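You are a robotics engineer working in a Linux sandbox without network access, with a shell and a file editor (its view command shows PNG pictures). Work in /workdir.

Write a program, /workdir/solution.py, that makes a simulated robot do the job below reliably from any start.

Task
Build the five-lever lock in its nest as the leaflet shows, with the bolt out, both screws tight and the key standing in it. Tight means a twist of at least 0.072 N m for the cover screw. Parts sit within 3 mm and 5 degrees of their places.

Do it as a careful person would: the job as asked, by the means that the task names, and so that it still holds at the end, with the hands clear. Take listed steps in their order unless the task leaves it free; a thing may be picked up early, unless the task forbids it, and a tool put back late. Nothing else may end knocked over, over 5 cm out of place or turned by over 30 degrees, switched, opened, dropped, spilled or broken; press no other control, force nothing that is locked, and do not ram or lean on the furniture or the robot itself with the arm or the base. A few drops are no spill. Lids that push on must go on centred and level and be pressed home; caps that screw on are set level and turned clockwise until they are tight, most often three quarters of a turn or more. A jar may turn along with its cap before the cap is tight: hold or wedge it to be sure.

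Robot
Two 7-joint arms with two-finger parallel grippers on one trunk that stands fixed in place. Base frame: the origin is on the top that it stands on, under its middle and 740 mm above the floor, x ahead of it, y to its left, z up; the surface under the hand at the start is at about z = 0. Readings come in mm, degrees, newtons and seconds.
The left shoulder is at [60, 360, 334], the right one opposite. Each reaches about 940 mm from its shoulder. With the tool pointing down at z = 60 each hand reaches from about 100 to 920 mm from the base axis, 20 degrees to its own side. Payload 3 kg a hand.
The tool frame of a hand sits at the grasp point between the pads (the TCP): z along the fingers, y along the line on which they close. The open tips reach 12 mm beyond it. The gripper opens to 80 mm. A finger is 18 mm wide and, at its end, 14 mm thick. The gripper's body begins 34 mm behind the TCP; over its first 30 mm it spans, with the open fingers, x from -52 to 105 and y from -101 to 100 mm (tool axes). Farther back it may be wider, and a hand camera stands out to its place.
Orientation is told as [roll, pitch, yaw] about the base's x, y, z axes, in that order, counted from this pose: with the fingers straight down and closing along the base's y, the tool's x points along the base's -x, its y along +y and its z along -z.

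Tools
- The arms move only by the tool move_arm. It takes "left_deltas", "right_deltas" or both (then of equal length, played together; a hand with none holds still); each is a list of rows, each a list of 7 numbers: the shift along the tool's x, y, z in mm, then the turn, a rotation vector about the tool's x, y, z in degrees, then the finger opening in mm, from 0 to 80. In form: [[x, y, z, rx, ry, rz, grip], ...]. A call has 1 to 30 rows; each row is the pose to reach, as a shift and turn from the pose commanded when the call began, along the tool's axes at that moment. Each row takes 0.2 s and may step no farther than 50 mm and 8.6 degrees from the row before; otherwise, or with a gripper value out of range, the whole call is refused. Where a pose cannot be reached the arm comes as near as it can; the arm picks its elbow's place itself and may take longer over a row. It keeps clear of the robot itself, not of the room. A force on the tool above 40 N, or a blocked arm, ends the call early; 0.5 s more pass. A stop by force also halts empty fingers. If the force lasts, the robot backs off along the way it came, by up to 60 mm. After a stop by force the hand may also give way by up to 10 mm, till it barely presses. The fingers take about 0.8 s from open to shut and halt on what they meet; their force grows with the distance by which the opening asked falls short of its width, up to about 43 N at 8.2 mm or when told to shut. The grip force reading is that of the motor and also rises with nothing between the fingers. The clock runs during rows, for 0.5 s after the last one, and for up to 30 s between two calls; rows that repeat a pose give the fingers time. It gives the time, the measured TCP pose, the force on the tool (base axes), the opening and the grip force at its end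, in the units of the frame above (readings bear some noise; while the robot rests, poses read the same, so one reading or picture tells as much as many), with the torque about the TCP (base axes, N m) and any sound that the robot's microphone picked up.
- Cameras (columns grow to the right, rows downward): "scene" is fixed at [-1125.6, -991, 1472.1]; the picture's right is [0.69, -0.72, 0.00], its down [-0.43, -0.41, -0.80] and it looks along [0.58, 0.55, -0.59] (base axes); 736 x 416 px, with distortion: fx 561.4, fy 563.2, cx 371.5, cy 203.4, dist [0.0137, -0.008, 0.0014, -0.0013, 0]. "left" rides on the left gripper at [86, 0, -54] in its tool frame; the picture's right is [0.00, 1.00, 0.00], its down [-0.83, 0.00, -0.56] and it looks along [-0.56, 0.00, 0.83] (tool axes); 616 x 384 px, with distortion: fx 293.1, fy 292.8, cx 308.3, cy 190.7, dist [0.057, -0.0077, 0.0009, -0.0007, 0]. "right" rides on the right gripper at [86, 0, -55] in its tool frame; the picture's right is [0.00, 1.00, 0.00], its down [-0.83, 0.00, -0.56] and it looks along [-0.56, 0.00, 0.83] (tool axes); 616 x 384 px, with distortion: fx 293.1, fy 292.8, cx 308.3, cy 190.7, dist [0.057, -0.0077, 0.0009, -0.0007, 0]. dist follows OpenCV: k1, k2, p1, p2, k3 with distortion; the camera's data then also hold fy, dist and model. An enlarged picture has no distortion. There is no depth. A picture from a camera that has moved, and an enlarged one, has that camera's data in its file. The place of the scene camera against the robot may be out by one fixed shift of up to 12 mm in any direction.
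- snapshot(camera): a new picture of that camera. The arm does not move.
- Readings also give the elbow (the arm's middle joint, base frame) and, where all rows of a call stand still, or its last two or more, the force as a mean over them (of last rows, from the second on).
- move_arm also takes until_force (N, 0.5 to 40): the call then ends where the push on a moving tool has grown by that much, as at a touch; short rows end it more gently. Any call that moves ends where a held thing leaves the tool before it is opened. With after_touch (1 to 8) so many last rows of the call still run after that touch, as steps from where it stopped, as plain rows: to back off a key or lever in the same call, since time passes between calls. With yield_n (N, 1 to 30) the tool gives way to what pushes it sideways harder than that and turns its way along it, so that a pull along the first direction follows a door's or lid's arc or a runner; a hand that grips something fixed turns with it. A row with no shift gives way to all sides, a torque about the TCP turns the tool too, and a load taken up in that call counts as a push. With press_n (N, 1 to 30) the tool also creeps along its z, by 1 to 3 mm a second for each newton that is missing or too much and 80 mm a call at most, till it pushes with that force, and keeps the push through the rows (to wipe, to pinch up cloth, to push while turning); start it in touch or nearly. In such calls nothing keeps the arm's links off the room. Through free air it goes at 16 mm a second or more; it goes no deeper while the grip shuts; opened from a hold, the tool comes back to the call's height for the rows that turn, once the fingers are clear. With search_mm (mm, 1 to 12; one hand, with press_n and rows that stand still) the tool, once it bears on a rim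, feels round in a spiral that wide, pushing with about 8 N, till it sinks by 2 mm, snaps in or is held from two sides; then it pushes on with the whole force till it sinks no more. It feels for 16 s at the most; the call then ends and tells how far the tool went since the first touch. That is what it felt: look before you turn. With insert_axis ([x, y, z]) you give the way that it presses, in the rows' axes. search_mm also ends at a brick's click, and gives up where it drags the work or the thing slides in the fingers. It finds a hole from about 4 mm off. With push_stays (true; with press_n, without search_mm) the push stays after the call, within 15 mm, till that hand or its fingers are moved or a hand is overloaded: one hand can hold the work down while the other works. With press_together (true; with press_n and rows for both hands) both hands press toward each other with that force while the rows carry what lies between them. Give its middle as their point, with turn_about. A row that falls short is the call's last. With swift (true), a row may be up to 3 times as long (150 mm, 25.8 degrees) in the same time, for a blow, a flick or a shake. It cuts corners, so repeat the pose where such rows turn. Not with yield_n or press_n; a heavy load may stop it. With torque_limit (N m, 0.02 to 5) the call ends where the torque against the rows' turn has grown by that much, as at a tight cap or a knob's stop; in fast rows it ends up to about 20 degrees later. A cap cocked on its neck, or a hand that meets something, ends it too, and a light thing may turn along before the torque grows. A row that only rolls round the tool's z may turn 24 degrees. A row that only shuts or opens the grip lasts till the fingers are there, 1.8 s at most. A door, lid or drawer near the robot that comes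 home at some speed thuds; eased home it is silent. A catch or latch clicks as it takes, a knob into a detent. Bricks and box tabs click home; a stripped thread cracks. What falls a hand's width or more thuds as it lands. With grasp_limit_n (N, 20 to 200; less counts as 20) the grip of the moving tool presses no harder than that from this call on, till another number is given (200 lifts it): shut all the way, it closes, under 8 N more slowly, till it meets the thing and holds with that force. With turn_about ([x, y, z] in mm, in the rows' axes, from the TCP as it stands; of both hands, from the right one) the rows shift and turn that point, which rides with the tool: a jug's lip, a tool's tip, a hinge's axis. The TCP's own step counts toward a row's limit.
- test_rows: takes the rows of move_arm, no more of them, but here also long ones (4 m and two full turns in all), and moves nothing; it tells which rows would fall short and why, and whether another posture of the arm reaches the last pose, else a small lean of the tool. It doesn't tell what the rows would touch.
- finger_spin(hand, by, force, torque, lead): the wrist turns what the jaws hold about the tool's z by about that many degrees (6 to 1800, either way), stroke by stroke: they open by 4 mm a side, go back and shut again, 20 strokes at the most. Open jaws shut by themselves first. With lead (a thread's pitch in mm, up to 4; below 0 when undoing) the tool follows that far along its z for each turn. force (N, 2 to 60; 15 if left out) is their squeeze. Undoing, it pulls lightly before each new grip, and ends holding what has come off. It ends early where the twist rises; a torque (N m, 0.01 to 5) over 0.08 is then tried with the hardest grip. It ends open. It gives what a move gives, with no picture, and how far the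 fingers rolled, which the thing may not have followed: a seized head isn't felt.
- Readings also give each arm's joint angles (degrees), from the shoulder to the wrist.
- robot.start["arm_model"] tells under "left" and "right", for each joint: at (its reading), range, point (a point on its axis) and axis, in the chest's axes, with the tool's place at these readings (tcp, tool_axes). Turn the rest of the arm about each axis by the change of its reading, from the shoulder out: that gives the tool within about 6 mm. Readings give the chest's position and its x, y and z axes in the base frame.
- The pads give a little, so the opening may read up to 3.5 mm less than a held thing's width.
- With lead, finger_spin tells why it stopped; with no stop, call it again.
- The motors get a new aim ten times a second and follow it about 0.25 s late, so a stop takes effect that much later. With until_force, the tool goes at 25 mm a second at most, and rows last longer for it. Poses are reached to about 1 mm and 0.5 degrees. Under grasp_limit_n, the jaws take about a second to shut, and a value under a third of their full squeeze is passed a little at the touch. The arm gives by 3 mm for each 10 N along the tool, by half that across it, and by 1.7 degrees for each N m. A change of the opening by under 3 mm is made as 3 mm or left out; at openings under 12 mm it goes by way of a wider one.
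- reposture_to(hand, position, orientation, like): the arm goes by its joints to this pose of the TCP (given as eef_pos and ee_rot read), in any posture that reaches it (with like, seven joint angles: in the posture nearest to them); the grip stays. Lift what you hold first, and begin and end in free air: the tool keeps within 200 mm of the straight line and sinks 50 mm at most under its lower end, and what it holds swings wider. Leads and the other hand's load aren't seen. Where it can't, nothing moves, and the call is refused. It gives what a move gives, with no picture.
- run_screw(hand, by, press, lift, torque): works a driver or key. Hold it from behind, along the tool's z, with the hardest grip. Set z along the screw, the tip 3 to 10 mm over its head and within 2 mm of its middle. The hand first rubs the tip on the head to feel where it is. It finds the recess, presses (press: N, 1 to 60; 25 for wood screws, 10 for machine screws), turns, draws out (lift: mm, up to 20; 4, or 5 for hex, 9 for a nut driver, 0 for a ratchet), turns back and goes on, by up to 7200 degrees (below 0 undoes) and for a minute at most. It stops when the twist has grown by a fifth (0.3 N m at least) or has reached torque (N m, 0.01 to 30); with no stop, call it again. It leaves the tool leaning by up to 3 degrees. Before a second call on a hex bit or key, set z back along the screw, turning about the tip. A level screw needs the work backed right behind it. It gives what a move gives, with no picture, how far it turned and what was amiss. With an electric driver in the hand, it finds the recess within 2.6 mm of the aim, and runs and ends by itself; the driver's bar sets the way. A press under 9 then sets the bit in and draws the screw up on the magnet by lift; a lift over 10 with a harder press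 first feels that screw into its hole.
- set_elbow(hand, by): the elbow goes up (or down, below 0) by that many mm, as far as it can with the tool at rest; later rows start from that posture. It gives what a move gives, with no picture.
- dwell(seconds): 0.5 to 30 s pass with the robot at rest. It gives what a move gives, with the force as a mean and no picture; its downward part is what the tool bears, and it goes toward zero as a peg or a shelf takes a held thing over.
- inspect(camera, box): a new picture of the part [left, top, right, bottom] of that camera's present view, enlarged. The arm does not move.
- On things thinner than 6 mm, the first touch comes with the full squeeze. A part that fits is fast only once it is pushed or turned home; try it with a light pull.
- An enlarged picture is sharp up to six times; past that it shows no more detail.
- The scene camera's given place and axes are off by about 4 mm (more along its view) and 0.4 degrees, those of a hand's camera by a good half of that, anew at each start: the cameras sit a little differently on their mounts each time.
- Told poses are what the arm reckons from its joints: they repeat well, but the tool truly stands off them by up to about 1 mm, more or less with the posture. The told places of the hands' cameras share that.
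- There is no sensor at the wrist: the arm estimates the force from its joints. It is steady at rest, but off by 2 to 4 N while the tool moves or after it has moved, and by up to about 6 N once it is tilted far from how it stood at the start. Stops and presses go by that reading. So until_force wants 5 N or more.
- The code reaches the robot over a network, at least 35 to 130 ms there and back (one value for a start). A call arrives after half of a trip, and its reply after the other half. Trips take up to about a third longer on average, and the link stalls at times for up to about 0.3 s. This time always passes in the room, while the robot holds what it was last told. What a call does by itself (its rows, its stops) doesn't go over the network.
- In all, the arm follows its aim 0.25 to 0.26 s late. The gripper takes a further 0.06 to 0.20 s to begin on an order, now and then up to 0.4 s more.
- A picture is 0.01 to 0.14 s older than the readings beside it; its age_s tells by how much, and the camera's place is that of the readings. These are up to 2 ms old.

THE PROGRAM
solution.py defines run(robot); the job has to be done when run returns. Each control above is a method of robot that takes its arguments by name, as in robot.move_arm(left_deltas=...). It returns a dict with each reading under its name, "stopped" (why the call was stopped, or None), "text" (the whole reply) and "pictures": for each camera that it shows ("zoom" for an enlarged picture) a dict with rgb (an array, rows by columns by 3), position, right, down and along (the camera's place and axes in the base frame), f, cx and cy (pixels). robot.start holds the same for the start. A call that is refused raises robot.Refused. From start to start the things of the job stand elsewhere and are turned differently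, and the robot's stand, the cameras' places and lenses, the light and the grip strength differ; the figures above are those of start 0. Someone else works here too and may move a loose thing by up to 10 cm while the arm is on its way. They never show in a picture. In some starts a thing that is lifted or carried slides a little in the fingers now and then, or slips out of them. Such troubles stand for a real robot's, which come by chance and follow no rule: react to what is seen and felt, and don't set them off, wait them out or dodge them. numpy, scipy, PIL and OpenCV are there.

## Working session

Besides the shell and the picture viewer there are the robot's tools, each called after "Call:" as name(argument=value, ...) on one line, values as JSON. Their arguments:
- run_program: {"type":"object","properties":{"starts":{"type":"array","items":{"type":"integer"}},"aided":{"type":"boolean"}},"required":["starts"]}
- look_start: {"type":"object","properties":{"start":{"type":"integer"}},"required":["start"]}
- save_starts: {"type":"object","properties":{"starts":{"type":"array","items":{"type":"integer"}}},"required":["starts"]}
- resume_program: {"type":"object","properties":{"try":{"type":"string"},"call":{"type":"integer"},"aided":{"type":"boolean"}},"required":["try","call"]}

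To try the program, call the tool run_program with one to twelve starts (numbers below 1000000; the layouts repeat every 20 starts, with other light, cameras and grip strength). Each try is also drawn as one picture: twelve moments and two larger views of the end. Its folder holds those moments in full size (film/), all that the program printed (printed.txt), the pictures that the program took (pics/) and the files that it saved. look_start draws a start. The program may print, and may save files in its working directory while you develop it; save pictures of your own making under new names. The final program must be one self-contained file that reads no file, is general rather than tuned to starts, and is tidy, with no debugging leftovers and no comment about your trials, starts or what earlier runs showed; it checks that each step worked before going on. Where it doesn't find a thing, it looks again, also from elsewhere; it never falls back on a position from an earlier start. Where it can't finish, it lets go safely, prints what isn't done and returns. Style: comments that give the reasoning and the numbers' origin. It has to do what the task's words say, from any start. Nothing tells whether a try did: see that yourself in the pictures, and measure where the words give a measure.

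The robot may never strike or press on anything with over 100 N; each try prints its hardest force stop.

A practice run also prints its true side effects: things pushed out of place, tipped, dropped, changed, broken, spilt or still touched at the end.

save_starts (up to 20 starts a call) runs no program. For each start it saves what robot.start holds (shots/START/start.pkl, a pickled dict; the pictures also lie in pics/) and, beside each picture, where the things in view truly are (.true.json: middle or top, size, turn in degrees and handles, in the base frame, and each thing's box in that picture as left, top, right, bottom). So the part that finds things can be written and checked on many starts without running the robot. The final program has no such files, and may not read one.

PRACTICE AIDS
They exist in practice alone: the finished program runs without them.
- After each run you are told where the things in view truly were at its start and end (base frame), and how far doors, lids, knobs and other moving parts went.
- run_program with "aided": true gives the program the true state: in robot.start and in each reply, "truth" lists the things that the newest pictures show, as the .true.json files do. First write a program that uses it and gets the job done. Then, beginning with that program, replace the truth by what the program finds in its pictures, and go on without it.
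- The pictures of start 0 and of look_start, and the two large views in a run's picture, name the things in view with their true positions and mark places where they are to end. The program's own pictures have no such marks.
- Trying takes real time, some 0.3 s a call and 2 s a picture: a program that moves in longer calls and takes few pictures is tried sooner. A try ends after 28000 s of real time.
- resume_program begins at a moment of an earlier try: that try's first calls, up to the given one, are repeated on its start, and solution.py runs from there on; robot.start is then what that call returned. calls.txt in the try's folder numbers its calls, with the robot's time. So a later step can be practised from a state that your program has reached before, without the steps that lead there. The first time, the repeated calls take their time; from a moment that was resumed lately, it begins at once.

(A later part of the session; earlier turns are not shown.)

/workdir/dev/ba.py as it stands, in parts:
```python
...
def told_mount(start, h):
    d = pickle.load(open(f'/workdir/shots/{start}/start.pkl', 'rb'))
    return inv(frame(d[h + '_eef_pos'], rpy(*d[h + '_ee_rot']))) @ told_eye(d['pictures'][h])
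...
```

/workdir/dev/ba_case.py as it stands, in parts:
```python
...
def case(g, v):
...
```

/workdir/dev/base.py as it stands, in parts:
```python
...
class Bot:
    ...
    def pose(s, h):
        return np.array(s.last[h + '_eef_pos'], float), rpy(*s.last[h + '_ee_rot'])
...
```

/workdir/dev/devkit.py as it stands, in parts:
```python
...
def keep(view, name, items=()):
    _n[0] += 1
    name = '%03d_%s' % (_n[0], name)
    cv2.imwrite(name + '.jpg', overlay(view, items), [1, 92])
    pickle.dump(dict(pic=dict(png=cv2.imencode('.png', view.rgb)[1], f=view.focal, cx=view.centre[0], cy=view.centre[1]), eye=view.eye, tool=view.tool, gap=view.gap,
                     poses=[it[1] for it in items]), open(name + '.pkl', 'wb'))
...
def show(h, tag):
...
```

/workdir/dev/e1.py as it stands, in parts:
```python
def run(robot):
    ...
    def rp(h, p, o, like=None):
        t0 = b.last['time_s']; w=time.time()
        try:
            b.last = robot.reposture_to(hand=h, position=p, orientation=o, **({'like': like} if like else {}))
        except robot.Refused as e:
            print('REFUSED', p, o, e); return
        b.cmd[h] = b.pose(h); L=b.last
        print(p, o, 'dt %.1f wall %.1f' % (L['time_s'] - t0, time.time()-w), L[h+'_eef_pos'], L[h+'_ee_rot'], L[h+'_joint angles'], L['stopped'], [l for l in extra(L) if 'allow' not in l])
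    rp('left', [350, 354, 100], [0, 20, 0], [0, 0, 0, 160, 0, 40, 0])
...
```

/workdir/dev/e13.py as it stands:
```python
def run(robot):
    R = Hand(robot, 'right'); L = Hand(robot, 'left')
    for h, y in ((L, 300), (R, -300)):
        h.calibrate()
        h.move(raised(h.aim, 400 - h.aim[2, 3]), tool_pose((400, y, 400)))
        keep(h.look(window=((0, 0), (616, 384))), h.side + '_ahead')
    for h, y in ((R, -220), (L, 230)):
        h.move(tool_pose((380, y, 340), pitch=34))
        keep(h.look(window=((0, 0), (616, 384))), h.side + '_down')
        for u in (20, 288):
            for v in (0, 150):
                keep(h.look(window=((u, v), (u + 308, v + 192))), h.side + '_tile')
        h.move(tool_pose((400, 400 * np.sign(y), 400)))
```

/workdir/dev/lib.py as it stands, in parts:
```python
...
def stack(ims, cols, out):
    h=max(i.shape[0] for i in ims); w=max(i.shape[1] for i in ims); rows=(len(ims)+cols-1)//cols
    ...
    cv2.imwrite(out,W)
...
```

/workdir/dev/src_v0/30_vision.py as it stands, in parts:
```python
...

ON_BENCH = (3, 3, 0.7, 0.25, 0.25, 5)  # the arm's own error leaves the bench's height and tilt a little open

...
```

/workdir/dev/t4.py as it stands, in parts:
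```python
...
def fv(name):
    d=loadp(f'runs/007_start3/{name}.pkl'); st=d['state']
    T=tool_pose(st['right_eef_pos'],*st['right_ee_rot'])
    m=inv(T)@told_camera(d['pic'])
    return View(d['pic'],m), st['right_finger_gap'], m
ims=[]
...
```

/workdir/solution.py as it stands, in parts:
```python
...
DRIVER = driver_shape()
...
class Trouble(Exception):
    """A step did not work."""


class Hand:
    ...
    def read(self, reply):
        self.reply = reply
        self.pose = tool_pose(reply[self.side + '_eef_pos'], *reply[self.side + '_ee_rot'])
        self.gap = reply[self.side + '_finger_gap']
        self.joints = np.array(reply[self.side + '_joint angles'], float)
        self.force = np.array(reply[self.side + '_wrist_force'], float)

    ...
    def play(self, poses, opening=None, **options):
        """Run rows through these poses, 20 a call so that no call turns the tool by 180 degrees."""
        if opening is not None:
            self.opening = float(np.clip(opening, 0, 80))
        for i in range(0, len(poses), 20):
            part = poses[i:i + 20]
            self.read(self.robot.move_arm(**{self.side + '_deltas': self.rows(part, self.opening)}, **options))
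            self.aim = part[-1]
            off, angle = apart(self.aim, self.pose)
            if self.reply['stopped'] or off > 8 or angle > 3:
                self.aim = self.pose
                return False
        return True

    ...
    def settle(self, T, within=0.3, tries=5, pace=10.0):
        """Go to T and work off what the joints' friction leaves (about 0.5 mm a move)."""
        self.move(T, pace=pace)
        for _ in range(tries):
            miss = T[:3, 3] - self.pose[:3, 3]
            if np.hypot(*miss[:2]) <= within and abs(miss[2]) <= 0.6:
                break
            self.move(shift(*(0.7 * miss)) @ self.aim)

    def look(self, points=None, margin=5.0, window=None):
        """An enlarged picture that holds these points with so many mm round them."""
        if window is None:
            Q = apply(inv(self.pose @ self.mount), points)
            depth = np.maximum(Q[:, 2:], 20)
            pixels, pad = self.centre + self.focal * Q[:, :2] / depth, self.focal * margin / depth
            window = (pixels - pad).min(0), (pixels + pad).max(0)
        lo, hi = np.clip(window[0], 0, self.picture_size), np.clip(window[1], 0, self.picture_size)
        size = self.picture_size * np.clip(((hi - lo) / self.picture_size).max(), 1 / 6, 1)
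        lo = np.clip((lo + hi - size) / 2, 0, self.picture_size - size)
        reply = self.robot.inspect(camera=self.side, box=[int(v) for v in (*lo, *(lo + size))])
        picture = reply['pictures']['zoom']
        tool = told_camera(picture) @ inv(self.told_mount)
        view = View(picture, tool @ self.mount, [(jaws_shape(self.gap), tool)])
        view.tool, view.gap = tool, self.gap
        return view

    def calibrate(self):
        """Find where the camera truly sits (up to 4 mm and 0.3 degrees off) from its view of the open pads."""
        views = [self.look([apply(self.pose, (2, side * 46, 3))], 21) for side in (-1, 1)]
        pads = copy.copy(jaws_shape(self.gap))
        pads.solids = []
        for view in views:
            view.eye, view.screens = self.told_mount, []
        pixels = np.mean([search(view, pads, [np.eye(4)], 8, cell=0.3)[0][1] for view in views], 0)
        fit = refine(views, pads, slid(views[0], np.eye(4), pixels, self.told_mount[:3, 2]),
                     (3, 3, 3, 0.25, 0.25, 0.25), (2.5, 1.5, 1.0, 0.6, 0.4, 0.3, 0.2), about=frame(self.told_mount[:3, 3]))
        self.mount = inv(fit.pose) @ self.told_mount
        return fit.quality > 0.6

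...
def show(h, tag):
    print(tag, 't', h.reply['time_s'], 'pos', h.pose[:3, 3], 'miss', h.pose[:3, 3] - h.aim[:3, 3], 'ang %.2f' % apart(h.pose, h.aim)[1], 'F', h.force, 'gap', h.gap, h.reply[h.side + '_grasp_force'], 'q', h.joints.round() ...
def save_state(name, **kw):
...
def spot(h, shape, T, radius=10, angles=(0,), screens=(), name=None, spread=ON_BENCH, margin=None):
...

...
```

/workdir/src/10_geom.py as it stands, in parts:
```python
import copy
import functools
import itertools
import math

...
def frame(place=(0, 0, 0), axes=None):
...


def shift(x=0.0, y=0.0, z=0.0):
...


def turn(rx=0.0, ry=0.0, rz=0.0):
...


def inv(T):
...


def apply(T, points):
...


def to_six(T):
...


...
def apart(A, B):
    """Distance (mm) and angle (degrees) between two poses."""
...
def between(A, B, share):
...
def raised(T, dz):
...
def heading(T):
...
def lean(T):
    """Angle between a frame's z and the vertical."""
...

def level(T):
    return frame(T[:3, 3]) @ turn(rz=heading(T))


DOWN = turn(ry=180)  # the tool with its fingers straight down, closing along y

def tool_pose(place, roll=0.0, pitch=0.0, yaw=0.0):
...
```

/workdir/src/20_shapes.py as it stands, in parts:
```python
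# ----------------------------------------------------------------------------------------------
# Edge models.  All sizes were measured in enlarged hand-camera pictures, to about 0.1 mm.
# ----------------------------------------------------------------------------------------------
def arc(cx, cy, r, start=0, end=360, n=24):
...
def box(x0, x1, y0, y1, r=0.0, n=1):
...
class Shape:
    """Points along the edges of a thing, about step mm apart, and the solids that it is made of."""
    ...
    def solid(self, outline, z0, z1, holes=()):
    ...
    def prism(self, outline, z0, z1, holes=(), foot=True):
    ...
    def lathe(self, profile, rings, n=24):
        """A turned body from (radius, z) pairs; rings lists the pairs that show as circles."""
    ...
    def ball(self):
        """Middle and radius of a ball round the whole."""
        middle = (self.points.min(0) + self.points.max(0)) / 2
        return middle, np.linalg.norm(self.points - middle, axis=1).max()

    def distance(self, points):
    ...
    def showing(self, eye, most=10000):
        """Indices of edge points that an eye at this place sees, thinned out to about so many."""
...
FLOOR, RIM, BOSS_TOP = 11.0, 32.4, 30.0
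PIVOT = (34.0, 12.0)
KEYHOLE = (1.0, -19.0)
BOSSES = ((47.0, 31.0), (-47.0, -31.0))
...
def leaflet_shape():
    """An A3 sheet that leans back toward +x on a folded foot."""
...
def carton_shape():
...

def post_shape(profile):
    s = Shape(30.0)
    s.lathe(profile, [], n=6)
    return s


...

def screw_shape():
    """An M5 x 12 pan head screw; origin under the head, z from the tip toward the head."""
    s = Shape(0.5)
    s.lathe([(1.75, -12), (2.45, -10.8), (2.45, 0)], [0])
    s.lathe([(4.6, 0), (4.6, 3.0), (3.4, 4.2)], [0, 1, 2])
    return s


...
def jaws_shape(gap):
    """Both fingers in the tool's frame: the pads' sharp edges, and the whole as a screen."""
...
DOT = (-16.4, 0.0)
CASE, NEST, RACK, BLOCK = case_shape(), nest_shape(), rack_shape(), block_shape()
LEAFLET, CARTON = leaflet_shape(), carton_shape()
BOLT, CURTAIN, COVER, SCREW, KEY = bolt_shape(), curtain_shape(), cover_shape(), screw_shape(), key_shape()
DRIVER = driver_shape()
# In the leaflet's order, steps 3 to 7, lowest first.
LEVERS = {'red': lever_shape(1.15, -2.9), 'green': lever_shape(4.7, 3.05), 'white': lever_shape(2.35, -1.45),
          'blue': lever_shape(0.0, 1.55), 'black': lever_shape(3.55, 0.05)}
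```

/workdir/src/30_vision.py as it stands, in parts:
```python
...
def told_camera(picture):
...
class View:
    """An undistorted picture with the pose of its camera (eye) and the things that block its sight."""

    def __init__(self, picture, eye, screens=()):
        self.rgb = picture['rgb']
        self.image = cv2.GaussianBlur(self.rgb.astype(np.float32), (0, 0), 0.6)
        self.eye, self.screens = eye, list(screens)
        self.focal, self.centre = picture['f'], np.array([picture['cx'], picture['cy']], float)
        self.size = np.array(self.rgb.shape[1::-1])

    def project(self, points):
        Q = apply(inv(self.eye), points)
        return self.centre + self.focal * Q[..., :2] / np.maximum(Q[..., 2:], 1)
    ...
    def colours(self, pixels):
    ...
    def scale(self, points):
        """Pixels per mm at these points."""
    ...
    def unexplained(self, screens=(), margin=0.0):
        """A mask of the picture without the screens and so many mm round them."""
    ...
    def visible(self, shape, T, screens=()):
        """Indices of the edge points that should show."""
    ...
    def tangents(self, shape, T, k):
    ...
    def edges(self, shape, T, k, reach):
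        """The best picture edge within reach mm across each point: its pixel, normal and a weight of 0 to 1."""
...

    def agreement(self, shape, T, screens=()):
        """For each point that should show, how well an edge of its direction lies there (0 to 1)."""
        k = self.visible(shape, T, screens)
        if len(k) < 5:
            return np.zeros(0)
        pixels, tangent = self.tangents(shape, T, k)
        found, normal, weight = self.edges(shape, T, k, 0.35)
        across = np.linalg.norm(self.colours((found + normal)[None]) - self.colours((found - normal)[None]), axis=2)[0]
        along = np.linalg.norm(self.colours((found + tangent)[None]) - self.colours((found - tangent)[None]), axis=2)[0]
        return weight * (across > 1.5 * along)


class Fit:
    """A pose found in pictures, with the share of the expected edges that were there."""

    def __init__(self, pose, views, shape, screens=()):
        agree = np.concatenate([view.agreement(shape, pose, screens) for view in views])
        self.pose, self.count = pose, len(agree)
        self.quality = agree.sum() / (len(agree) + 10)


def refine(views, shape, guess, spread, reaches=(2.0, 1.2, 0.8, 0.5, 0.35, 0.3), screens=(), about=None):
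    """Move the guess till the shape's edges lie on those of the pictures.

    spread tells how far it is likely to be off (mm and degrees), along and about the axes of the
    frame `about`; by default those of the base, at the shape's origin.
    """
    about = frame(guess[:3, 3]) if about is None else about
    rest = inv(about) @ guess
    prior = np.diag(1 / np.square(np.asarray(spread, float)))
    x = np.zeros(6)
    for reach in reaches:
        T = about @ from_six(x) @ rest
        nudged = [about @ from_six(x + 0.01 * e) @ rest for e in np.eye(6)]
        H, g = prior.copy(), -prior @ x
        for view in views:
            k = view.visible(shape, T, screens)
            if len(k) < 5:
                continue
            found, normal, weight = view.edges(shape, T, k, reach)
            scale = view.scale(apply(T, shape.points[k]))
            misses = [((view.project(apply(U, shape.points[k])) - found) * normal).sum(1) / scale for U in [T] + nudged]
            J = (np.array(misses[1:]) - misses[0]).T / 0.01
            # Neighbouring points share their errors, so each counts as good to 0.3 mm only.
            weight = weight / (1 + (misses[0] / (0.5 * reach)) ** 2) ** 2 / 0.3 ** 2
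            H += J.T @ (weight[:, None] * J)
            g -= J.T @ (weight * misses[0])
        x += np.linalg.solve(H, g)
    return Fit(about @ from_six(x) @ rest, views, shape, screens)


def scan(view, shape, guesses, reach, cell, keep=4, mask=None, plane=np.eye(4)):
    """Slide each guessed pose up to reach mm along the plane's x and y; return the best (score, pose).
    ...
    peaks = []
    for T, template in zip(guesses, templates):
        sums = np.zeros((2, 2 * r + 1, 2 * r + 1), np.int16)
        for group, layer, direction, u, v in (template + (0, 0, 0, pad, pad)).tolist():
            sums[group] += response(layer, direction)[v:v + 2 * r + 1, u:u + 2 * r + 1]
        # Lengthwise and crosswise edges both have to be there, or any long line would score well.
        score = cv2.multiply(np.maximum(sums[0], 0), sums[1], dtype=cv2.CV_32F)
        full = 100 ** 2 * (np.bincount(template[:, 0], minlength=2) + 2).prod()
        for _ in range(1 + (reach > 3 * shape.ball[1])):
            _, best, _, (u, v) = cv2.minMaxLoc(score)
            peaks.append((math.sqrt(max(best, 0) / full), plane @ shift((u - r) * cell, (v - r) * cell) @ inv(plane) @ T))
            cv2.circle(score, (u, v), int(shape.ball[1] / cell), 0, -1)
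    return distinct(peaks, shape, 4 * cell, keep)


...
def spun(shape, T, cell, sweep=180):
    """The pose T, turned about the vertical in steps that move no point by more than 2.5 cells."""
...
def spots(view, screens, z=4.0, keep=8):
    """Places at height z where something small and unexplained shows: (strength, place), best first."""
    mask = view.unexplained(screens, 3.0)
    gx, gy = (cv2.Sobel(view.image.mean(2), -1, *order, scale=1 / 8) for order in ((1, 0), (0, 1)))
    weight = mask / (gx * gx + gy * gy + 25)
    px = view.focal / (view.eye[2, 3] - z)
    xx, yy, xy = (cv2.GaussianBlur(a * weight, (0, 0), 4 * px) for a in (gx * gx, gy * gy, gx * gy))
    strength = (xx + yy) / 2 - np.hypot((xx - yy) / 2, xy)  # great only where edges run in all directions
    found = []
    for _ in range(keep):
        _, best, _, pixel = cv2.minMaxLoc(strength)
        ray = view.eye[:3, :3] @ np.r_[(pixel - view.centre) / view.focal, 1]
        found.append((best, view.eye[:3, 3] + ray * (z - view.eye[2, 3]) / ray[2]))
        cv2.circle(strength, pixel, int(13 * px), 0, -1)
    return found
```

View /tmp/m.png

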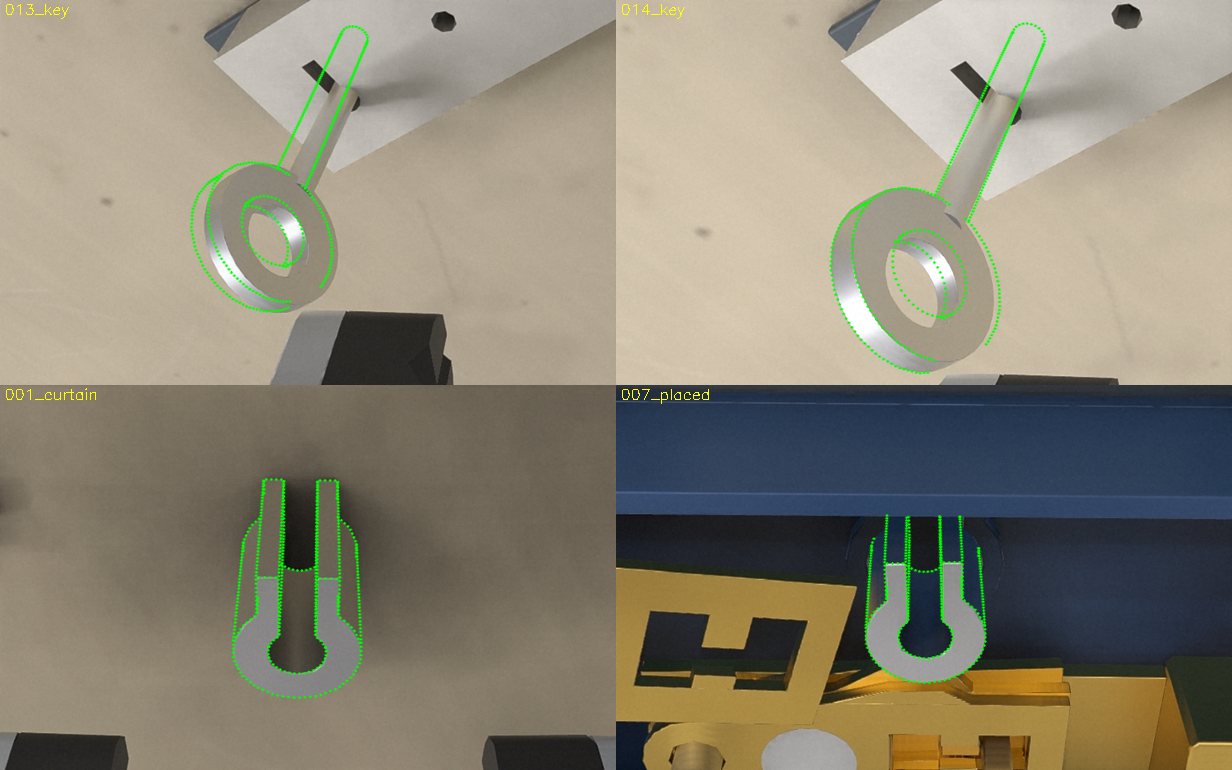

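```bash
cd /workdir; python3 - <<'E'
s=open('src/20_shapes.py').read()
s=s.replace('''        middle = (self.points.min(0) + self.points.max(0)) / 2
        return middle, np.linalg.norm(self.points - middle, axis=1).max()
''','''        points = np.concatenate([self.points] + [solid.corners for solid in self.solids])
        middle = (points.min(0) + points.max(0)) / 2
        return middle, np.linalg.norm(points - middle, axis=1).max()
''')
s=s.replace('''def post_shape(profile):
    s = Shape(30.0)
    s.lathe(profile, [], n=6)
    return s
''','''def post_shape(*stages):
    """A stack of cylinders, each given as (radius, top)."""
    s = Shape(30.0)
    for radius, top in stages:
        s.prism(arc(0, 0, radius), 0, top, foot=False)
    return s
''')
s=s.replace('''LEAFLET, CARTON = leaflet_shape(), carton_shape()
''','''LEAFLET, CARTON = leaflet_shape(), carton_shape()
ARM_FOOT, MAST = post_shape((92, 30), (82, 140), (65, 400)), post_shape((46, 40), (22, 300))
HEAD = screw_shape(shank=False)
''')
s=s.replace('''def screw_shape():''','''def screw_shape(shank=True):''').replace('''    s.lathe([(1.75, -12), (2.45, -10.8), (2.45, 0)], [0])
''','''    if shank:
        s.lathe([(1.75, -12), (2.45, -10.8), (2.45, 0)], [0])
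''')
open('src/20_shapes.py','w').write(s)
g=open('src/10_geom.py').read()
g=g.replace('import copy\n','import collections\nimport copy\n').replace('import itertools\n','import heapq\nimport itertools\n')
g=g.replace('''def level(T):
    return frame(T[:3, 3]) @ turn(rz=heading(T))


''','''def steps(A, B, pace, swing=8.0):
    """Poses on the straight way from A to B, at most pace mm and swing degrees apart."""
    distance, angle = apart(A, B)
    n = max(1, math.ceil(distance / pace), math.ceil(angle / swing))
    return [between(A, B, (i + 1) / n) for i in range(n)]


''')
open('src/10_geom.py','w').write(g)
E
cat > src/40_room.py <<'E'
# ----------------------------------------------------------------------------------------------
# The things on the bench, how the parts are held, and how much room there is
# ----------------------------------------------------------------------------------------------

class Thing:
    """cell is the grid (mm) on which it is searched for; rests are the ways it can lie, the usual one first."""

    def __init__(self, name, shape, cell=3.0, rests=(np.eye(4),), pose=None):
        self.name, self.shape, self.cell, self.rests, self.pose = name, shape, cell, rests, pose

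    def middle(self):
        return apply(self.pose, self.shape.ball[0])

    def matches(self, view, T):
        return True


# The pads close along the axis on the point; they reach so far below it, and the part's faces so
# far above it.
Hold = collections.namedtuple('Hold', 'point axis width below above')
X, Y, Z = np.eye(3)


class Part(Thing):
    """A thing to build in.  place is given in the case's frame; it is lined up entry mm above that."""
    pitches = (20, 10, 30, 0, 40, -10, 50, -20, -30)  # best first: the camera sees more from higher up
    squeeze = 200  # N, the hardest grip
    sink = -0.9  # how far the fingertips may reach below its underside
    let_go = 0.0  # how far above its place it is released

    def __init__(self, name, shape, cell, rests, holds, place, entry):
        super().__init__(name, shape, cell, rests)
        self.holds, self.place, self.entry = holds, place, entry
        self.sure = False  # whether its pose is good enough to plan a grasp

    def goals(self, case):
        return [case @ self.place]

    def tidied(self, T):
        """Of the poses that look alike, the one that the holds are meant for."""
        return T

    def is_home(self, case):
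        """Well within the task's 3 mm and 5 degrees; a part that hangs on a rim is 2 mm or more too high."""
        off = to_six(inv(case @ self.place) @ self.pose)
        return np.hypot(*off[:2]) < 1.6 and abs(off[2]) < 1.3 and np.hypot(*off[3:5]) < 3 and abs(off[5]) < 3.5


class Lever(Part):
    sink = 0.6  # its edges are only 2 mm high
    let_go = 2.5
    # Colour of each dot against the brass round it: logarithms of the ratios in red, green and blue.
    DOTS = {'red': (-0.14, -1.01, -0.39), 'green': (-1.28, -0.25, -0.14), 'white': (-0.02, 0.16, 0.82),
            'blue': (-1.27, -0.65, 0.76), 'black': (-1.26, -1.08, -0.37)}

    def __init__(self, colour, level):
        holds = [Hold((-47, 0, 1), Y, 24, 1.6, 1), Hold((-21, 0, 1), Y, 24, 1.6, 1), Hold((-23, 0, 1), X, 62, 1.6, 1)]
        # The pack starts on the bolt's 2.9 mm tail and grows by 2.3 mm a lever; the pivot ends at z = 30.
        z = FLOOR + 3 + 2.3 * level
        super().__init__(colour + ' lever', LEVERS[colour], 1.3, [np.eye(4), shift(z=2) @ turn(rx=180)], holds,
                         shift(*PIVOT, z) @ turn(rz=1.5), 32 - z)
        self.colour = colour

    def matches(self, view, T):
        if lean(T) > 90:
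            return True
        dot = [(x, y, 2) for r in (1.5, 3, 4.5) for x, y in arc(*DOT, r, n=12)]
        brass = [(x, y, 2) for x in np.linspace(-52, -26, 12) for y in (-9, 9)]
        dot, brass = (np.median(view.colours(view.project(apply(T, P))[None])[0], 0) + 5 for P in (dot, brass))
        off = np.log(dot / brass) - np.array(list(self.DOTS.values()))
        off -= 0.6 * off.mean(1, keepdims=True)  # brass shines, so its brightness tells less than its hue
        return list(self.DOTS)[np.linalg.norm(off, axis=1).argmin()] == self.colour


class Curtain(Part):
    def tidied(self, T):
        return T @ shift(z=18.5) @ turn(ry=180) if lean(T) > 100 else T  # both ends are alike


class Screw(Part):
    """It is taken by the head with the tool leaning one way, and stands upright once the tool leans the other."""
    pitches = (50, 45, 40, -30, -25, 0)
    squeeze = 20

    def __init__(self, name, boss):
        holds = [Hold((0, 0, 1.5), turn(rz=a)[:3, 1], 9.2, 3.6, 1.5) for a in (0, 90, 45, 135)]
        # Lying, it rests on its head's rim and its tip.  Its place here is only the start of the
        # thread: the tip 4 mm into the hole.
        super().__init__(name, SCREW, 0.7, [shift(z=4.5) @ turn(ry=77), shift(z=4.2) @ turn(ry=180)], holds,
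                         shift(*boss, RIM + 8), 6.5)
        self.hole = shift(*boss, RIM)

    def goals(self, case):
        return [case @ self.place @ turn(rz=a) for a in range(0, 360, 30)]

    def tidied(self, T):
        return T @ turn(rz=math.degrees(math.atan2(-T[2, 1], -T[2, 0]))) if 20 < lean(T) < 160 else T

    def is_home(self, case):
        x, y, z = (inv(case @ self.hole) @ self.pose)[:3, 3]
        return np.hypot(x, y) < 1.8 and -1.5 < z < 8 and lean(self.pose) < 10


def lock_parts():
    """The loose parts in the leaflet's order, steps 2 to 11."""
    bolt = Part('bolt', BOLT, 2.0, [np.eye(4), shift(z=13) @ turn(rx=90), shift(z=13) @ turn(rx=-90)],
                # By the heavy head; the tips stay 6.5 mm up, clear of the tail and of the nest's brackets.
                [Hold((-39.35, 0, 12), X, 35.3, 5.5, 6), Hold((-53.5, 0, 12), Y, 26, 5.5, 6)],
                shift(-14.9, 12, FLOOR), 23.5)  # thrown out: the pivot stands in the slot's inner end
    levers = [Lever(colour, level) for level, colour in enumerate(LEVERS)]
    toppled = [shift(z=7.5) @ turn(ry=90) @ turn(rz=a) for a in (-15, 195, 90, -90)]
    curtain = Curtain('curtain', CURTAIN, 1.0, [np.eye(4), *toppled],
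                      [Hold((0, 0, 12.5), X, 15, 6, 6), Hold((0, -1.95, 12.5), Y, 18.9, 6, 6)], shift(*KEYHOLE, FLOOR), 5)
    cover = Part('cover', COVER, 2.5, [np.eye(4)],  # by the escutcheon
                 [Hold((1, -23, 9), X, 16.8, 5.4, 5.3), Hold((1, -23, 9), Y, 24.9, 5.4, 5.3)], shift(z=BOSS_TOP), 5)
    screws = [Screw('screw %d' % (i + 1), boss) for i, boss in enumerate(BOSSES)]
    key = Part('key', KEY, 1.2, [np.eye(4), shift(z=3) @ turn(ry=90), shift(z=3) @ turn(ry=-90)],
               [Hold((0, 0, 66), X, 4, 10, 10), Hold((0, 0, 63), Y, 26, 6, 6)], shift(*KEYHOLE, FLOOR), 36)
    key.pitches = (0, 10, 20, -10, 30, 40, -20, 50, -30)
    return bolt, levers, curtain, cover, screws, key


def skin(*ranges, step):
    """Points on the faces of a box."""
    P = np.stack(np.meshgrid(*(np.linspace(a, b, 1 + math.ceil((b - a) / step)) for a, b in ranges)), -1).reshape(-1, 3)
    return P[((P == P.min(0)) | (P == P.max(0))).any(1)]


def padded(points, room):
    return np.c_[points, np.full(len(points), room)]


def pad_skin():
    """A fingertip, with y counted from its gripping face."""
    pad = skin((-8.8, 8.8), (0, 14.5), (-5.7, 12), step=2.2)
    pad[:, 2] = np.minimum(pad[:, 2], np.interp(np.abs(pad[:, 0]), (0, 6.9, 8.8), (12, 11.3, 8.4)))
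    return pad


PAD = pad_skin()


@functools.lru_cache(maxsize=None)
def hand_skin(opening):
    """Points on the hand in the tool's frame, each with the room that it should keep."""
    shank = skin((-9.5, 9.5), (8, 15), (-36, -5.7), step=4)
    shank[:, 1] += (-5.7 - shank[:, 2]) / 30 * (14 + 11 * (shank[:, 1] - 8) / 7)
    finger = np.r_[padded(PAD, 0), padded(shank, 1.5)] + (0, opening / 2, 0, 0)
    camera = skin((24, 109), (-25, 25), (-90, -49), step=8)
    camera[:, 2] = np.minimum(camera[:, 2], np.interp(camera[:, 0], (95, 109), (-49, -68)))
    body = np.r_[skin((-24, 24), (-102, 102), (-100, -34), step=8), skin((-52.5, -30), (-16, 16), (-80, -45), step=8), camera]
    wrist = [(x, y, z) for z in range(-260, -100, 15) for x, y in arc(0, 0, 50 if z > -150 else 62)]
    return np.r_[finger, finger * (1, -1, 1, 1), padded(body, 3), padded(wrist, 8)]


def moved(T, points):
    """Apply a pose to padded points."""
    return np.c_[apply(T, points[:, :3]), points[:, 3]]


def grasp(part, hold, sign, pitch):
    """The tool's pose for this hold, leaning by pitch about the line on which the jaws close."""
    y = part.pose[:3, :3] @ hold.axis * sign
    x = np.cross(y, Z) / np.linalg.norm(np.cross(y, Z))
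    axes = np.c_[x, y, np.cross(x, y)]
    point = apply(part.pose, hold.point)
    below = min(hold.below, ((point - apply(part.pose, part.shape.points)) @ axes[:, 2]).max() + part.sink)
    tool = tool_pose((0, 0, 0), pitch=pitch)
    face = apply(tool, PAD[PAD[:, 1] == 0])
    lowest = face[:, 2].min()
    middle = face[face[:, 2] < lowest + below + hold.above, 0].mean()  # of the pads' share that bears
    return frame(point, axes) @ shift(-middle, 0, -below - lowest) @ tool


class Room:
    def __init__(self, things):
        self.things = things

    def screens(self, *without):
        return [(thing.shape, thing.pose) for thing in self.things if thing.pose is not None and thing not in without]

    def clearance(self, points, *without):
        """The least room (mm, up to 30) between padded points and the bench or anything on it."""
        least = min(30.0, (points[:, 2] - points[:, 3]).min())
        for shape, T in self.screens(*without):
            middle, radius = shape.ball
            near = points[np.linalg.norm(points[:, :3] - apply(T, middle), axis=1) - points[:, 3] < radius + least]
            if len(near):
                least = min(least, (shape.distance(apply(inv(T), near[:, :3])) - near[:, 3]).min())
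        return least


E
cat > src/50_hand.py <<'E'
# ----------------------------------------------------------------------------------------------
# One hand: moving, gripping and looking
# ----------------------------------------------------------------------------------------------

class Trouble(Exception):
    """A step did not work."""


class Hand:
    def __init__(self, robot, side):
        self.robot, self.side = robot, side
        self.sign = 1 if side == 'left' else -1
        self.shoulder = np.add(robot.start['chest position'], robot.start['arm_model'][side]['point'][1])
        self.read(robot.start)
        self.aim = self.pose  # the commanded pose, which rows count from
        self.opening = 80.0
        self.part = self.held = None  # what it holds, and that part's pose in the tool's frame
        picture = robot.start['pictures'][side]
        self.mount = self.told_mount = inv(self.pose) @ told_camera(picture)
        self.focal, self.centre = picture['f'], np.array([picture['cx'], picture['cy']])
        self.picture_size = np.array(picture['rgb'].shape[1::-1])

    def read(self, reply):
        self.reply = reply
        self.pose = tool_pose(reply[self.side + '_eef_pos'], *reply[self.side + '_ee_rot'])
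        self.gap = reply[self.side + '_finger_gap']
        self.joints = reply[self.side + '_joint angles']

    # -- where it can go

    def polar(self, T):
        """Bearing and distance from the shoulder, height, the wrist's roll (about joint 7), pitch and roll."""
        dx, dy = T[:2, 3] - self.shoulder[:2]
        bearing = math.degrees(math.atan2(dy, dx))
        yaw, pitch, roll = Rotation.from_matrix((T @ DOWN)[:3, :3]).as_euler('ZYX', degrees=True)
        return np.array([bearing, math.hypot(dx, dy), T[2, 3], (self.sign * (yaw - bearing) + 225) % 360 - 225, pitch, roll])

    def from_polar(self, v):
        bearing, distance, z, twist, pitch, roll = v
        x, y = self.shoulder[:2] + distance * turn(rz=bearing)[:2, 0]
        return tool_pose((x, y, z), roll, pitch, bearing + self.sign * twist)

    def wrist(self, T):
        """The wrist's middle: 207 mm behind the TCP, and 88 mm aside toward the shoulder."""
        behind = apply(T, (0, 0, -207))
        aside = (self.shoulder - behind) * (1, 1, 0)
        aside -= T[:3, 2] * (aside @ T[:3, 2])
        return behind + 88 * aside / np.linalg.norm(aside)

    def strain(self, T):
        """0 where the arm is at ease, and growing toward its limits.

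        The elbow's range keeps the wrist 205 to 719 mm from the shoulder; joint 7 ends at -209 and 119 degrees.
        """
        span, twist = np.linalg.norm(self.wrist(T) - self.shoulder), self.polar(T)[3]
        if not (200 < span < 715 and -212 < twist < 122):
            return math.inf
        return max(0, 260 - span, span - 655) / 15 + max(0, abs(twist + 45) - 125) / 12

    def body(self, T, opening, loaded=True):
        """Padded points on the hand, its wrist and its load, with the tool at T."""
        points = [moved(T, hand_skin(round(opening))), padded([self.wrist(T)], 58)]
        if self.part and loaded:
            points.append(padded(apply(T @ self.held, self.part.shape.points[::3]), 0))
        return np.concatenate(points)

    def arc_way(self, A, B, height, pace):
        """Poses from above A to above B, at least so high, round the shoulder and within the wrist's range."""
        a, b = self.polar(A), self.polar(B)
        a[2], b[2] = max(a[2], height), max(b[2], height)
        length = math.hypot(math.radians(b[0] - a[0]) * max(a[1], b[1]), *(b - a)[1:3])
        angle = math.hypot(b[0] - a[0] + self.sign * (b[3] - a[3]), *(b - a)[4:])
        n = max(1, math.ceil(length / pace), math.ceil(angle / (pace / 5)))
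        return [self.from_polar(a + (b - a) * i / n) for i in range(n + 1)]

    def can_follow(self, poses):
        """Ask the controller whether the arm gets through these poses."""
        poses = [poses[round(i)] for i in np.linspace(0, len(poses) - 1, min(30, len(poses)))]
        try:
            text = self.robot.test_rows(**self.rows(poses, [self.opening] * len(poses)))['text']
        except self.robot.Refused as refusal:
            log('   refused', refusal)  #DEV
            return False
        if 'every row is in reach' not in text: log('   test', self.side, text[:230].replace('\n', ' '))  #DEV
        return 'every row is in reach' in text

    # -- moving

    def rows(self, poses, openings):
        back = inv(self.aim)
        return {self.side + '_deltas': [[*map(float, to_six(back @ T)), float(g)] for T, g in zip(poses, openings)]}

    def play(self, poses, openings=None, **options):
        """Run rows through these poses, 20 a call so that no call turns the tool by 180 degrees.

        Returns whether the last pose was reached.
        """
        openings = np.clip(np.broadcast_to(self.opening if openings is None else openings, len(poses)), 0, 80)
        for i in range(0, len(poses), 20):
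            self.read(self.robot.move_arm(**self.rows(poses[i:i + 20], openings[i:i + 20]), **options))
            self.aim, self.opening = poses[i:i + 20][-1], openings[i:i + 20][-1]
            off, angle = apart(self.aim, self.pose)
            if self.reply['stopped'] or off > 3 or angle > 1.5: show(self, '   !')  #DEV
            if self.reply['stopped'] or off > 2.5 or angle > 1:
                self.aim = self.pose
            if self.part and self.gap < self.grip_width - 2.5:
                self.part.pose, self.part.sure = self.pose @ self.held, False
                lost, self.part = self.part, None
                raise Trouble('the %s slipped out of the fingers' % lost.name)
            if self.reply['stopped'] or off > 8 or angle > 3:
                return False
        return True

    def move(self, target, pace=40.0, **options):
        return self.play(steps(self.aim, target, pace), **options)

    def go(self, target, pace=40.0):
        if not self.move(target, pace):
            raise Trouble('the %s arm was stopped' % self.side)

    def rise(self, dz, pace=15.0):
        self.go(raised(self.aim, dz), pace)

    def grip(self, opening, **options):
        self.play([self.aim] * 3, opening, **options)

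    def settle(self, T, within=0.4):
        """Go to T and work off what the joints' friction leaves (about 0.5 mm a move)."""
        self.go(T, 10)
        for _ in range(5):
            miss = T[:3, 3] - self.pose[:3, 3]
            if np.hypot(*miss[:2]) <= within and abs(miss[2]) <= 0.6:
                break
            self.go(shift(*(0.7 * miss)) @ self.aim)

    def lower(self, z, pace=2.0):
        """Go straight down till the TCP is at z or something is touched; return how far it fell short."""
        self.move(raised(self.aim, z - self.pose[2, 3]), pace, until_force=6)
        return self.pose[2, 3] - z

    def feel_in(self):
        """Press down lightly and feel round till what is held sinks in."""
        down = [float(v) for v in -self.aim[2, :3]]
        self.play([self.aim] * 3, press_n=8, search_mm=3, insert_axis=down)
        show(self, '   felt')  #DEV
        self.aim = self.pose

    def raise_elbow(self):
        """The controller lets the elbow drift aside, where it could meet the room."""
        if abs(self.joints[2]) > 20:
            self.read(self.robot.set_elbow(hand=self.side, by=300))

    # -- looking

    def picture(self, lo, hi):
        """An enlarged picture that holds this window of the camera's view."""
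        lo, hi = np.clip(lo, 0, self.picture_size), np.clip(hi, 0, self.picture_size)
        size = self.picture_size * np.clip(((hi - lo) / self.picture_size).max(), 1 / 6, 1)
        lo = np.clip((lo + hi - size) / 2, 0, self.picture_size - size)
        picture = self.robot.inspect(camera=self.side, box=[int(v) for v in (*lo, *(lo + size))])['pictures']['zoom']
        tool = told_camera(picture) @ inv(self.told_mount)
        return View(picture, tool @ self.mount, self, tool)

    def look(self, points, margin=5.0):
        """An enlarged picture that holds these points with so many mm round them."""
        Q = apply(inv(self.pose @ self.mount), points)
        depth = np.maximum(Q[:, 2:], 20)
        pixels, pad = self.centre + self.focal * Q[:, :2] / depth, self.focal * margin / depth
        return self.picture((pixels - pad).min(0), (pixels + pad).max(0))

    def panorama(self):
        """The whole view at twice the sharpness, put together from its quarters."""
        size = self.picture_size
        whole = {'rgb': np.zeros((*2 * size[::-1], 3), np.uint8), 'f': 2 * self.focal, 'cx': size[0], 'cy': size[1]}
        for corner in itertools.product((0, 0.48), repeat=2):
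            tile = self.picture(size * corner, size * np.add(corner, 0.52))
            k = whole['f'] / tile.focal
            cv2.warpAffine(tile.rgb, np.c_[k * np.eye(2), size - k * tile.centre], tuple(2 * size), whole['rgb'],
                           cv2.INTER_LINEAR, cv2.BORDER_TRANSPARENT)
        return View(whole, tile.eye, self, tile.tool)

    def calibrate(self):
        """Find where the camera truly sits (up to 4 mm and 0.3 degrees off) from its view of the open pads."""
        views = [self.look([apply(self.pose, (2, side * 46, 3))], 21) for side in (-1, 1)]
        pads = copy.copy(jaws_shape(self.gap))
        pads.solids = []
        for view in views:
            view.eye, view.screens = self.told_mount, []
        fits = [refine(views, pads, T, (3, 3, 3, 0.25, 0.25, 0.25), (2.5, 1.5, 1.0, 0.6, 0.4, 0.3, 0.2),
                       about=frame(self.told_mount[:3, 3]))
                for view in views for _, T in scan(view, pads, [np.eye(4)], 8, 0.3, 1, plane=self.told_mount)]
        fit = best(fits)
        log('calibrate', self.side, to_six(fit.pose), 'q %.2f' % fit.quality)  #DEV
        if fit.quality > 0.6:
            self.mount = inv(fit.pose) @ self.told_mount
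        return fit.quality > 0.6


E
python3 - <<'E'
v=open('/workdir/src/30_vision.py').read()
v=v.replace('''    """An undistorted picture with the pose of its camera (eye) and the things that block its sight."""

    def __init__(self, picture, eye, screens=()):
''','''    """An undistorted picture, the pose of its camera (eye), and the hand that took it."""

    def __init__(self, picture, eye, hand, tool):
''').replace('''        self.eye, self.screens = eye, list(screens)
''','''        self.eye, self.hand, self.tool = eye, hand, tool
        self.screens = [(jaws_shape(hand.gap), tool)]  # (shape, pose) of what blocks the sight
        self.gap = hand.gap  #DEV
''')
v=v.replace('''def refine(views''','''def best(fits):
    return max(fits, key=lambda fit: fit.quality, default=None)


def refine(views''')
v=v.replace("_, best, _, (u, v) = cv2.minMaxLoc(score)\n            peaks.append((math.sqrt(max(best, 0) / full)","_, top, _, (u, v) = cv2.minMaxLoc(score)\n            peaks.append((math.sqrt(max(top, 0) / full)")
v=v.replace("_, best, _, pixel","_, top, _, pixel").replace("found.append((best,","found.append((top,").replace("int(13 * px)","int(18 * px)")
v=v.replace("for _ in range(1 + (reach > 3 * shape.ball[1])):","for _ in range(min(keep, math.ceil(reach / shape.ball[1]))):")
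open('/workdir/src/30_vision.py','w').write(v+'\n\n')
E
```

```text
(no output)
```

```bash
cd /workdir; cat > src/60_find.py <<'E'
# ----------------------------------------------------------------------------------------------
# The workplace: getting about and finding things
# ----------------------------------------------------------------------------------------------

LYING = (3, 3, 0.7, 0.25, 0.25, 5)  # the arm's own error leaves the bench's height and tilt a little open
ANYHOW = (3, 3, 4, 8, 8, 5)
SEEN = 0.5  # true fits show 0.6 to 0.95 of the expected edges, false ones under 0.45


class Workplace:
    def __init__(self, robot):
        self.hands = self.left, self.right = Hand(robot, 'left'), Hand(robot, 'right')
        self.leaflet, self.carton = Thing('leaflet', LEAFLET, 8), Thing('carton', CARTON, 4)
        self.nest, self.case = Thing('nest', NEST), Thing('case', CASE, 2.5)
        self.rack, self.block = Thing('rack', RACK), Thing('key block', BLOCK, 2.5)
        self.driver = Thing('screwdriver', DRIVER, rests=[shift(z=6) @ turn(ry=87)])
        self.bolt, self.levers, self.curtain, self.cover, self.screws, self.key = lock_parts()
        self.parts = [self.bolt, *self.levers, self.curtain, self.cover, *self.screws, self.key]
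        self.tall = [self.leaflet, self.carton, Thing('mast', MAST, pose=np.eye(4))]
        self.tall += [Thing('arm', ARM_FOOT, pose=shift(*hand.shoulder[:2]) @ shift(-10)) for hand in self.hands]
        self.room = Room([*self.tall, self.nest, self.case, self.rack, self.block, self.driver, *self.parts])

    # -- getting about

    def way(self, hand, A, B, opening):
        """Poses from A up, across as low as is clear, and down to B; None if there is no way.

        A load travels low, so that it comes to no harm if it slips.
        """
        low, wanted = (min(A[2, 3], B[2, 3]), 10) if hand.part else (70, 25)
        for room, top in ((wanted, low + 160), (3, 450)):
            for height in np.arange(low, top, 12):
                across = hand.arc_way(A, B, height, 20)
                if all(self.room.clearance(hand.body(T, opening), hand.part) >= room for T in across):
                    return hand.arc_way(A, B, height, 25 if hand.part else 40)
        return None

    def travel(self, hand, target, opening=None):
        opening = hand.opening if opening is None else opening
        across = self.way(hand, hand.aim, target, max(opening, hand.opening))
        if across is None:
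            raise Trouble('there is no clear way for the %s hand' % hand.side)
        pace = 25 if hand.part else 45
        up = steps(hand.aim, across[0], pace) + [across[0]]  # a repeated row keeps the arm from cutting the corner
        poses = up + [T for A, B in zip(across, across[1:]) for T in steps(A, B, 48, 8.4)]
        poses += [across[-1]] + steps(across[-1], target, pace)
        if not hand.play(poses, [hand.opening] * len(up) + [opening] * (len(poses) - len(up))):
            raise Trouble('the %s arm was stopped on its way' % hand.side)

    def park(self, hand):
        """The left hand waits high up, since a wall stands at its side; the right one swings outward."""
        home = tool_pose((370, 400, 480)) if hand is self.left else tool_pose((300, -680, 430), yaw=-50)
        if apart(hand.aim, home)[0] > 20:
            self.travel(hand, home, 80)
            hand.raise_elbow()

    def alone(self, hand):
        self.park(self.right if hand is self.left else self.left)

    def reaches(self, hand, targets, opening):
        """Whether the empty hand gets to the first of these poses and on through the others."""
        self.alone(hand)
        across = self.way(hand, hand.aim, targets[0], max(opening, hand.opening))
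        return across is not None and hand.can_follow(across[::3] + across[-1:] + list(targets))

    def vantage(self, place, distance):
        """Bring a camera over this place, with room for a step aside; return its hand."""
        options = []
        for hand, pitch, yaw, more in itertools.product(self.hands, (25, 5), (0, 45, -45, 90, -90), (0, 90)):
            T = tool_pose((0, 0, 0), pitch=pitch, yaw=yaw)
            # The middle of what the fingers leave free lies 25 degrees from the tool's z.
            T[:3, 3] = place - apply(T, hand.mount[:3, 3] + (distance + more) * turn(ry=-25)[:3, 2])
            cost = hand.strain(T) + (25 - pitch) / 15 + abs(yaw) / 60 + more / 40 + apart(hand.aim, T)[0] / 200
            options.append((cost, hand, T))
        for cost, hand, T in sorted(options, key=lambda option: option[0]):
            poses = [T, T @ shift(y=70)]
            if cost < math.inf and all(self.room.clearance(hand.body(P, 80)) > 15 for P in poses) and self.reaches(hand, poses, 80):
                self.travel(hand, T, 80)
                return hand
        return None

    # -- finding

    def sweep(self, thing, sights, screens, rests=None, keep=3):
        """Search whole areas (x0, x1, y0, y1) of views for a thing; return fits, the best first."""
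        shape, cell, peaks = thing.shape, thing.cell, []
        for view, (x0, x1, y0, y1) in sights:
            mask = view.unexplained(screens)
            nx, ny = (math.ceil(side / min(220 * cell, 320)) for side in (x1 - x0, y1 - y0))
            dx, dy = (x1 - x0) / nx, (y1 - y0) / ny
            for i, j, rest in itertools.product(range(nx), range(ny), thing.rests[:1] if rests is None else rests):
                T = shift(*(np.array([x0 + (i + 0.5) * dx, y0 + (j + 0.5) * dy]) - apply(rest, shape.ball[0])[:2])) @ rest
                peaks += [(*peak, view) for peak in scan(view, shape, spun(shape, T, cell), max(dx, dy) / 2 + 5, cell, keep, mask)]
        fits = []
        for score, T, view in sorted(peaks, key=lambda peak: -peak[0])[:keep]:
            fine = max(cell / 2.5, 0.8)
            T = scan(view, shape, spun(shape, T, fine, math.degrees(2.5 * cell / shape.ball[1])), 3 * cell, fine, 1)[0][1]
            fit = refine([view], shape, T, (cell, cell, 1, 0.2, 0.2, 2), np.multiply((2, 1.2, 0.8, 0.5), max(fine, 1)), screens)
            fit.merit = score + fit.quality
            if thing.matches(view, fit.pose):
                fits.append(fit)
        return sorted(fits, key=lambda fit: -fit.merit)

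    def closer(self, hand, thing, guesses, reach, spread=LYING, sweep=8):
        """Take an enlarged picture and fit the thing near the guessed poses, turned by up to sweep degrees."""
        shape = thing.shape
        view = hand.look(np.concatenate([apply(T, shape.points[::5]) for T in guesses]), reach)
        cell = max(thing.cell / 2.5, 1 / view.scale(guesses[0][:3, 3]))
        peaks = scan(view, shape, [U for T in guesses for U in spun(shape, T, cell, sweep)], reach, cell, 6)
        fits = [refine([view], shape, T, spread, screens=self.room.screens(thing), about=frame(apply(T, shape.ball[0])))
                for score, T in peaks if score > 0.7 * peaks[0][0]]
        fit = best(fit for fit in fits if thing.matches(view, fit.pose))
        keep(view, thing.name, fit, self.room.screens(thing), 'score %.2f' % peaks[0][0])  #DEV
        return fit

    def stereo(self, hand, part, first):
        """Add a view from the hand's new place to the first fit, which tells the part's height too."""
        shape, middle = part.shape, part.shape.ball[0]
        view = hand.look(apply(first.pose, shape.points), 10)
        views, screens = first.views + [view], self.room.screens(part)
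        ray = apply(first.pose, middle) - first.views[0].eye[:3, 3]
        guesses = [shift(*(ray * dz / ray[2])) @ first.pose for dz in sorted(np.arange(-12, 12.1, 0.75), key=abs)]
        T = part.tidied(max(guesses, key=lambda T: view.agreement(shape, T, screens)))
        about = frame(apply(T, middle))
        fit = refine(views, shape, T, ANYHOW, screens=screens, about=about)
        # Small tilts are measured poorly, and a part lies flat more likely than not.
        up = max((rest[2, :3] for rest in part.rests), key=lambda up: up @ T[2, :3])
        flat = about @ frame(axes=Rotation.align_vectors([Z], [T[:3, :3] @ up])[0].as_matrix()) @ inv(about) @ T
        flat = refine(views, shape, flat, (2, 2, 2, 0.25, 0.25, 4), screens=screens, about=about)
        fit = flat if flat.quality > fit.quality - 0.04 else fit
        keep(view, part.name + ' stereo', fit, screens, 'flat' if fit is flat else 'TILTED (flat %.2f)' % flat.quality)  #DEV
        if fit.quality < SEEN:
            return False
        part.pose, part.sure = part.tidied(fit.pose), True
        return True

    def screw_guesses(self, sights, part):
        """Screws mirror the bench, so from afar they show as small bright spots rather than by their outline."""
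        screens = self.room.screens(part)
        found = [(strength, place) for view, (x0, x1, y0, y1) in sights for strength, place in spots(view, screens)
                 if strength > 0.12 and x0 < place[0] < x1 and y0 < place[1] < y1]
        log('  spots', ' '.join('%.2f(%d,%d)' % (s, *p[:2]) for s, p in found))  #DEV
        return [shift(*place[:2]) @ shift(*-apply(part.rests[0], SCREW.ball[0])[:2]) @ part.rests[0]
                for _, place in sorted(found, key=lambda spot: -spot[0])]

    def survey(self):
        """Look over the whole bench from high up."""
        ahead = []
        for hand in self.hands:
            hand.go(raised(hand.aim, 420 - hand.aim[2, 3]))  # above the leaflet, wherever it stands
        for hand in self.hands:
            hand.go(tool_pose((380, 280 * hand.sign, 420), pitch=-5))
            ahead.append((hand.picture((0, 0), hand.picture_size), (380, 760, *sorted((-50 * hand.sign, 600 * hand.sign)))))
        for hand, y in zip(self.hands, (110, -220)):  # here each camera sees what the other's fingers hide
            hand.go(tool_pose((365, y, 400), pitch=34))
            if not hand.calibrate():
                hand.go(tool_pose((400, y, 400)))
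                hand.calibrate()
                hand.go(tool_pose((365, y, 400), pitch=34))
        for view, _ in ahead:
            view.eye = view.tool @ view.hand.mount
        left, right = self.left.panorama(), self.right.panorama()
        sights = [(left, (20, 600, -55, 560)), (right, (20, 600, -600, -55))]
        crossed = [(right, (20, 600, -55, 250)), (left, (20, 600, -360, -55))]

        def note(thing, *choices, **options):
            for choice in choices:
                fits = self.sweep(thing, choice, self.room.screens(thing, *options.get('on', ())), options.get('rests'), options.get('keep', 3))
                if fits: log('  survey', thing.name, to_six(fits[0].pose), 'merit %.2f q %.2f' % (fits[0].merit, fits[0].quality))  #DEV
                if fits and fits[0].merit > 0.85:
                    thing.pose, thing.sure = fits[0].pose, True
                    return fits[0].views[0].hand
            return None

        note(self.leaflet, ahead[:1], ahead[1:], sights)
        note(self.carton, ahead[1:], ahead[:1])
        hand = note(self.nest, sights, crossed)
        fit = hand and self.closer(hand, self.case, [self.nest.pose, self.nest.pose @ turn(rz=180)], 6, sweep=2)
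        if not fit or fit.quality < SEEN:
            raise Trouble('the case was not found')
        self.case.pose = self.nest.pose = fit.pose
        if note(self.rack, sights, crossed):
            corners = apply(self.rack.pose, RACK.points)
            area = np.c_[corners.min(0), corners.max(0)][:2].ravel()
            for lever in self.levers:
                note(lever, [(left, area)], [(right, area)], on=[self.rack], rests=[shift(z=12)], keep=6)
        note(self.cover, sights, crossed)
        hand = note(self.block, sights, crossed)
        if hand:  # the key stands at one end of its block, 3 mm above the bench
            fits = [self.closer(hand, self.key, [self.block.pose @ turn(rz=a) @ shift(25.5, 2, 3)], 6, (2, 2, 1, 2, 2, 3), 5) for a in (0, 180)]
            if best(fits).quality > SEEN:
                self.key.pose, self.key.sure = best(fits).pose, True
        note(self.driver, sights, ahead)
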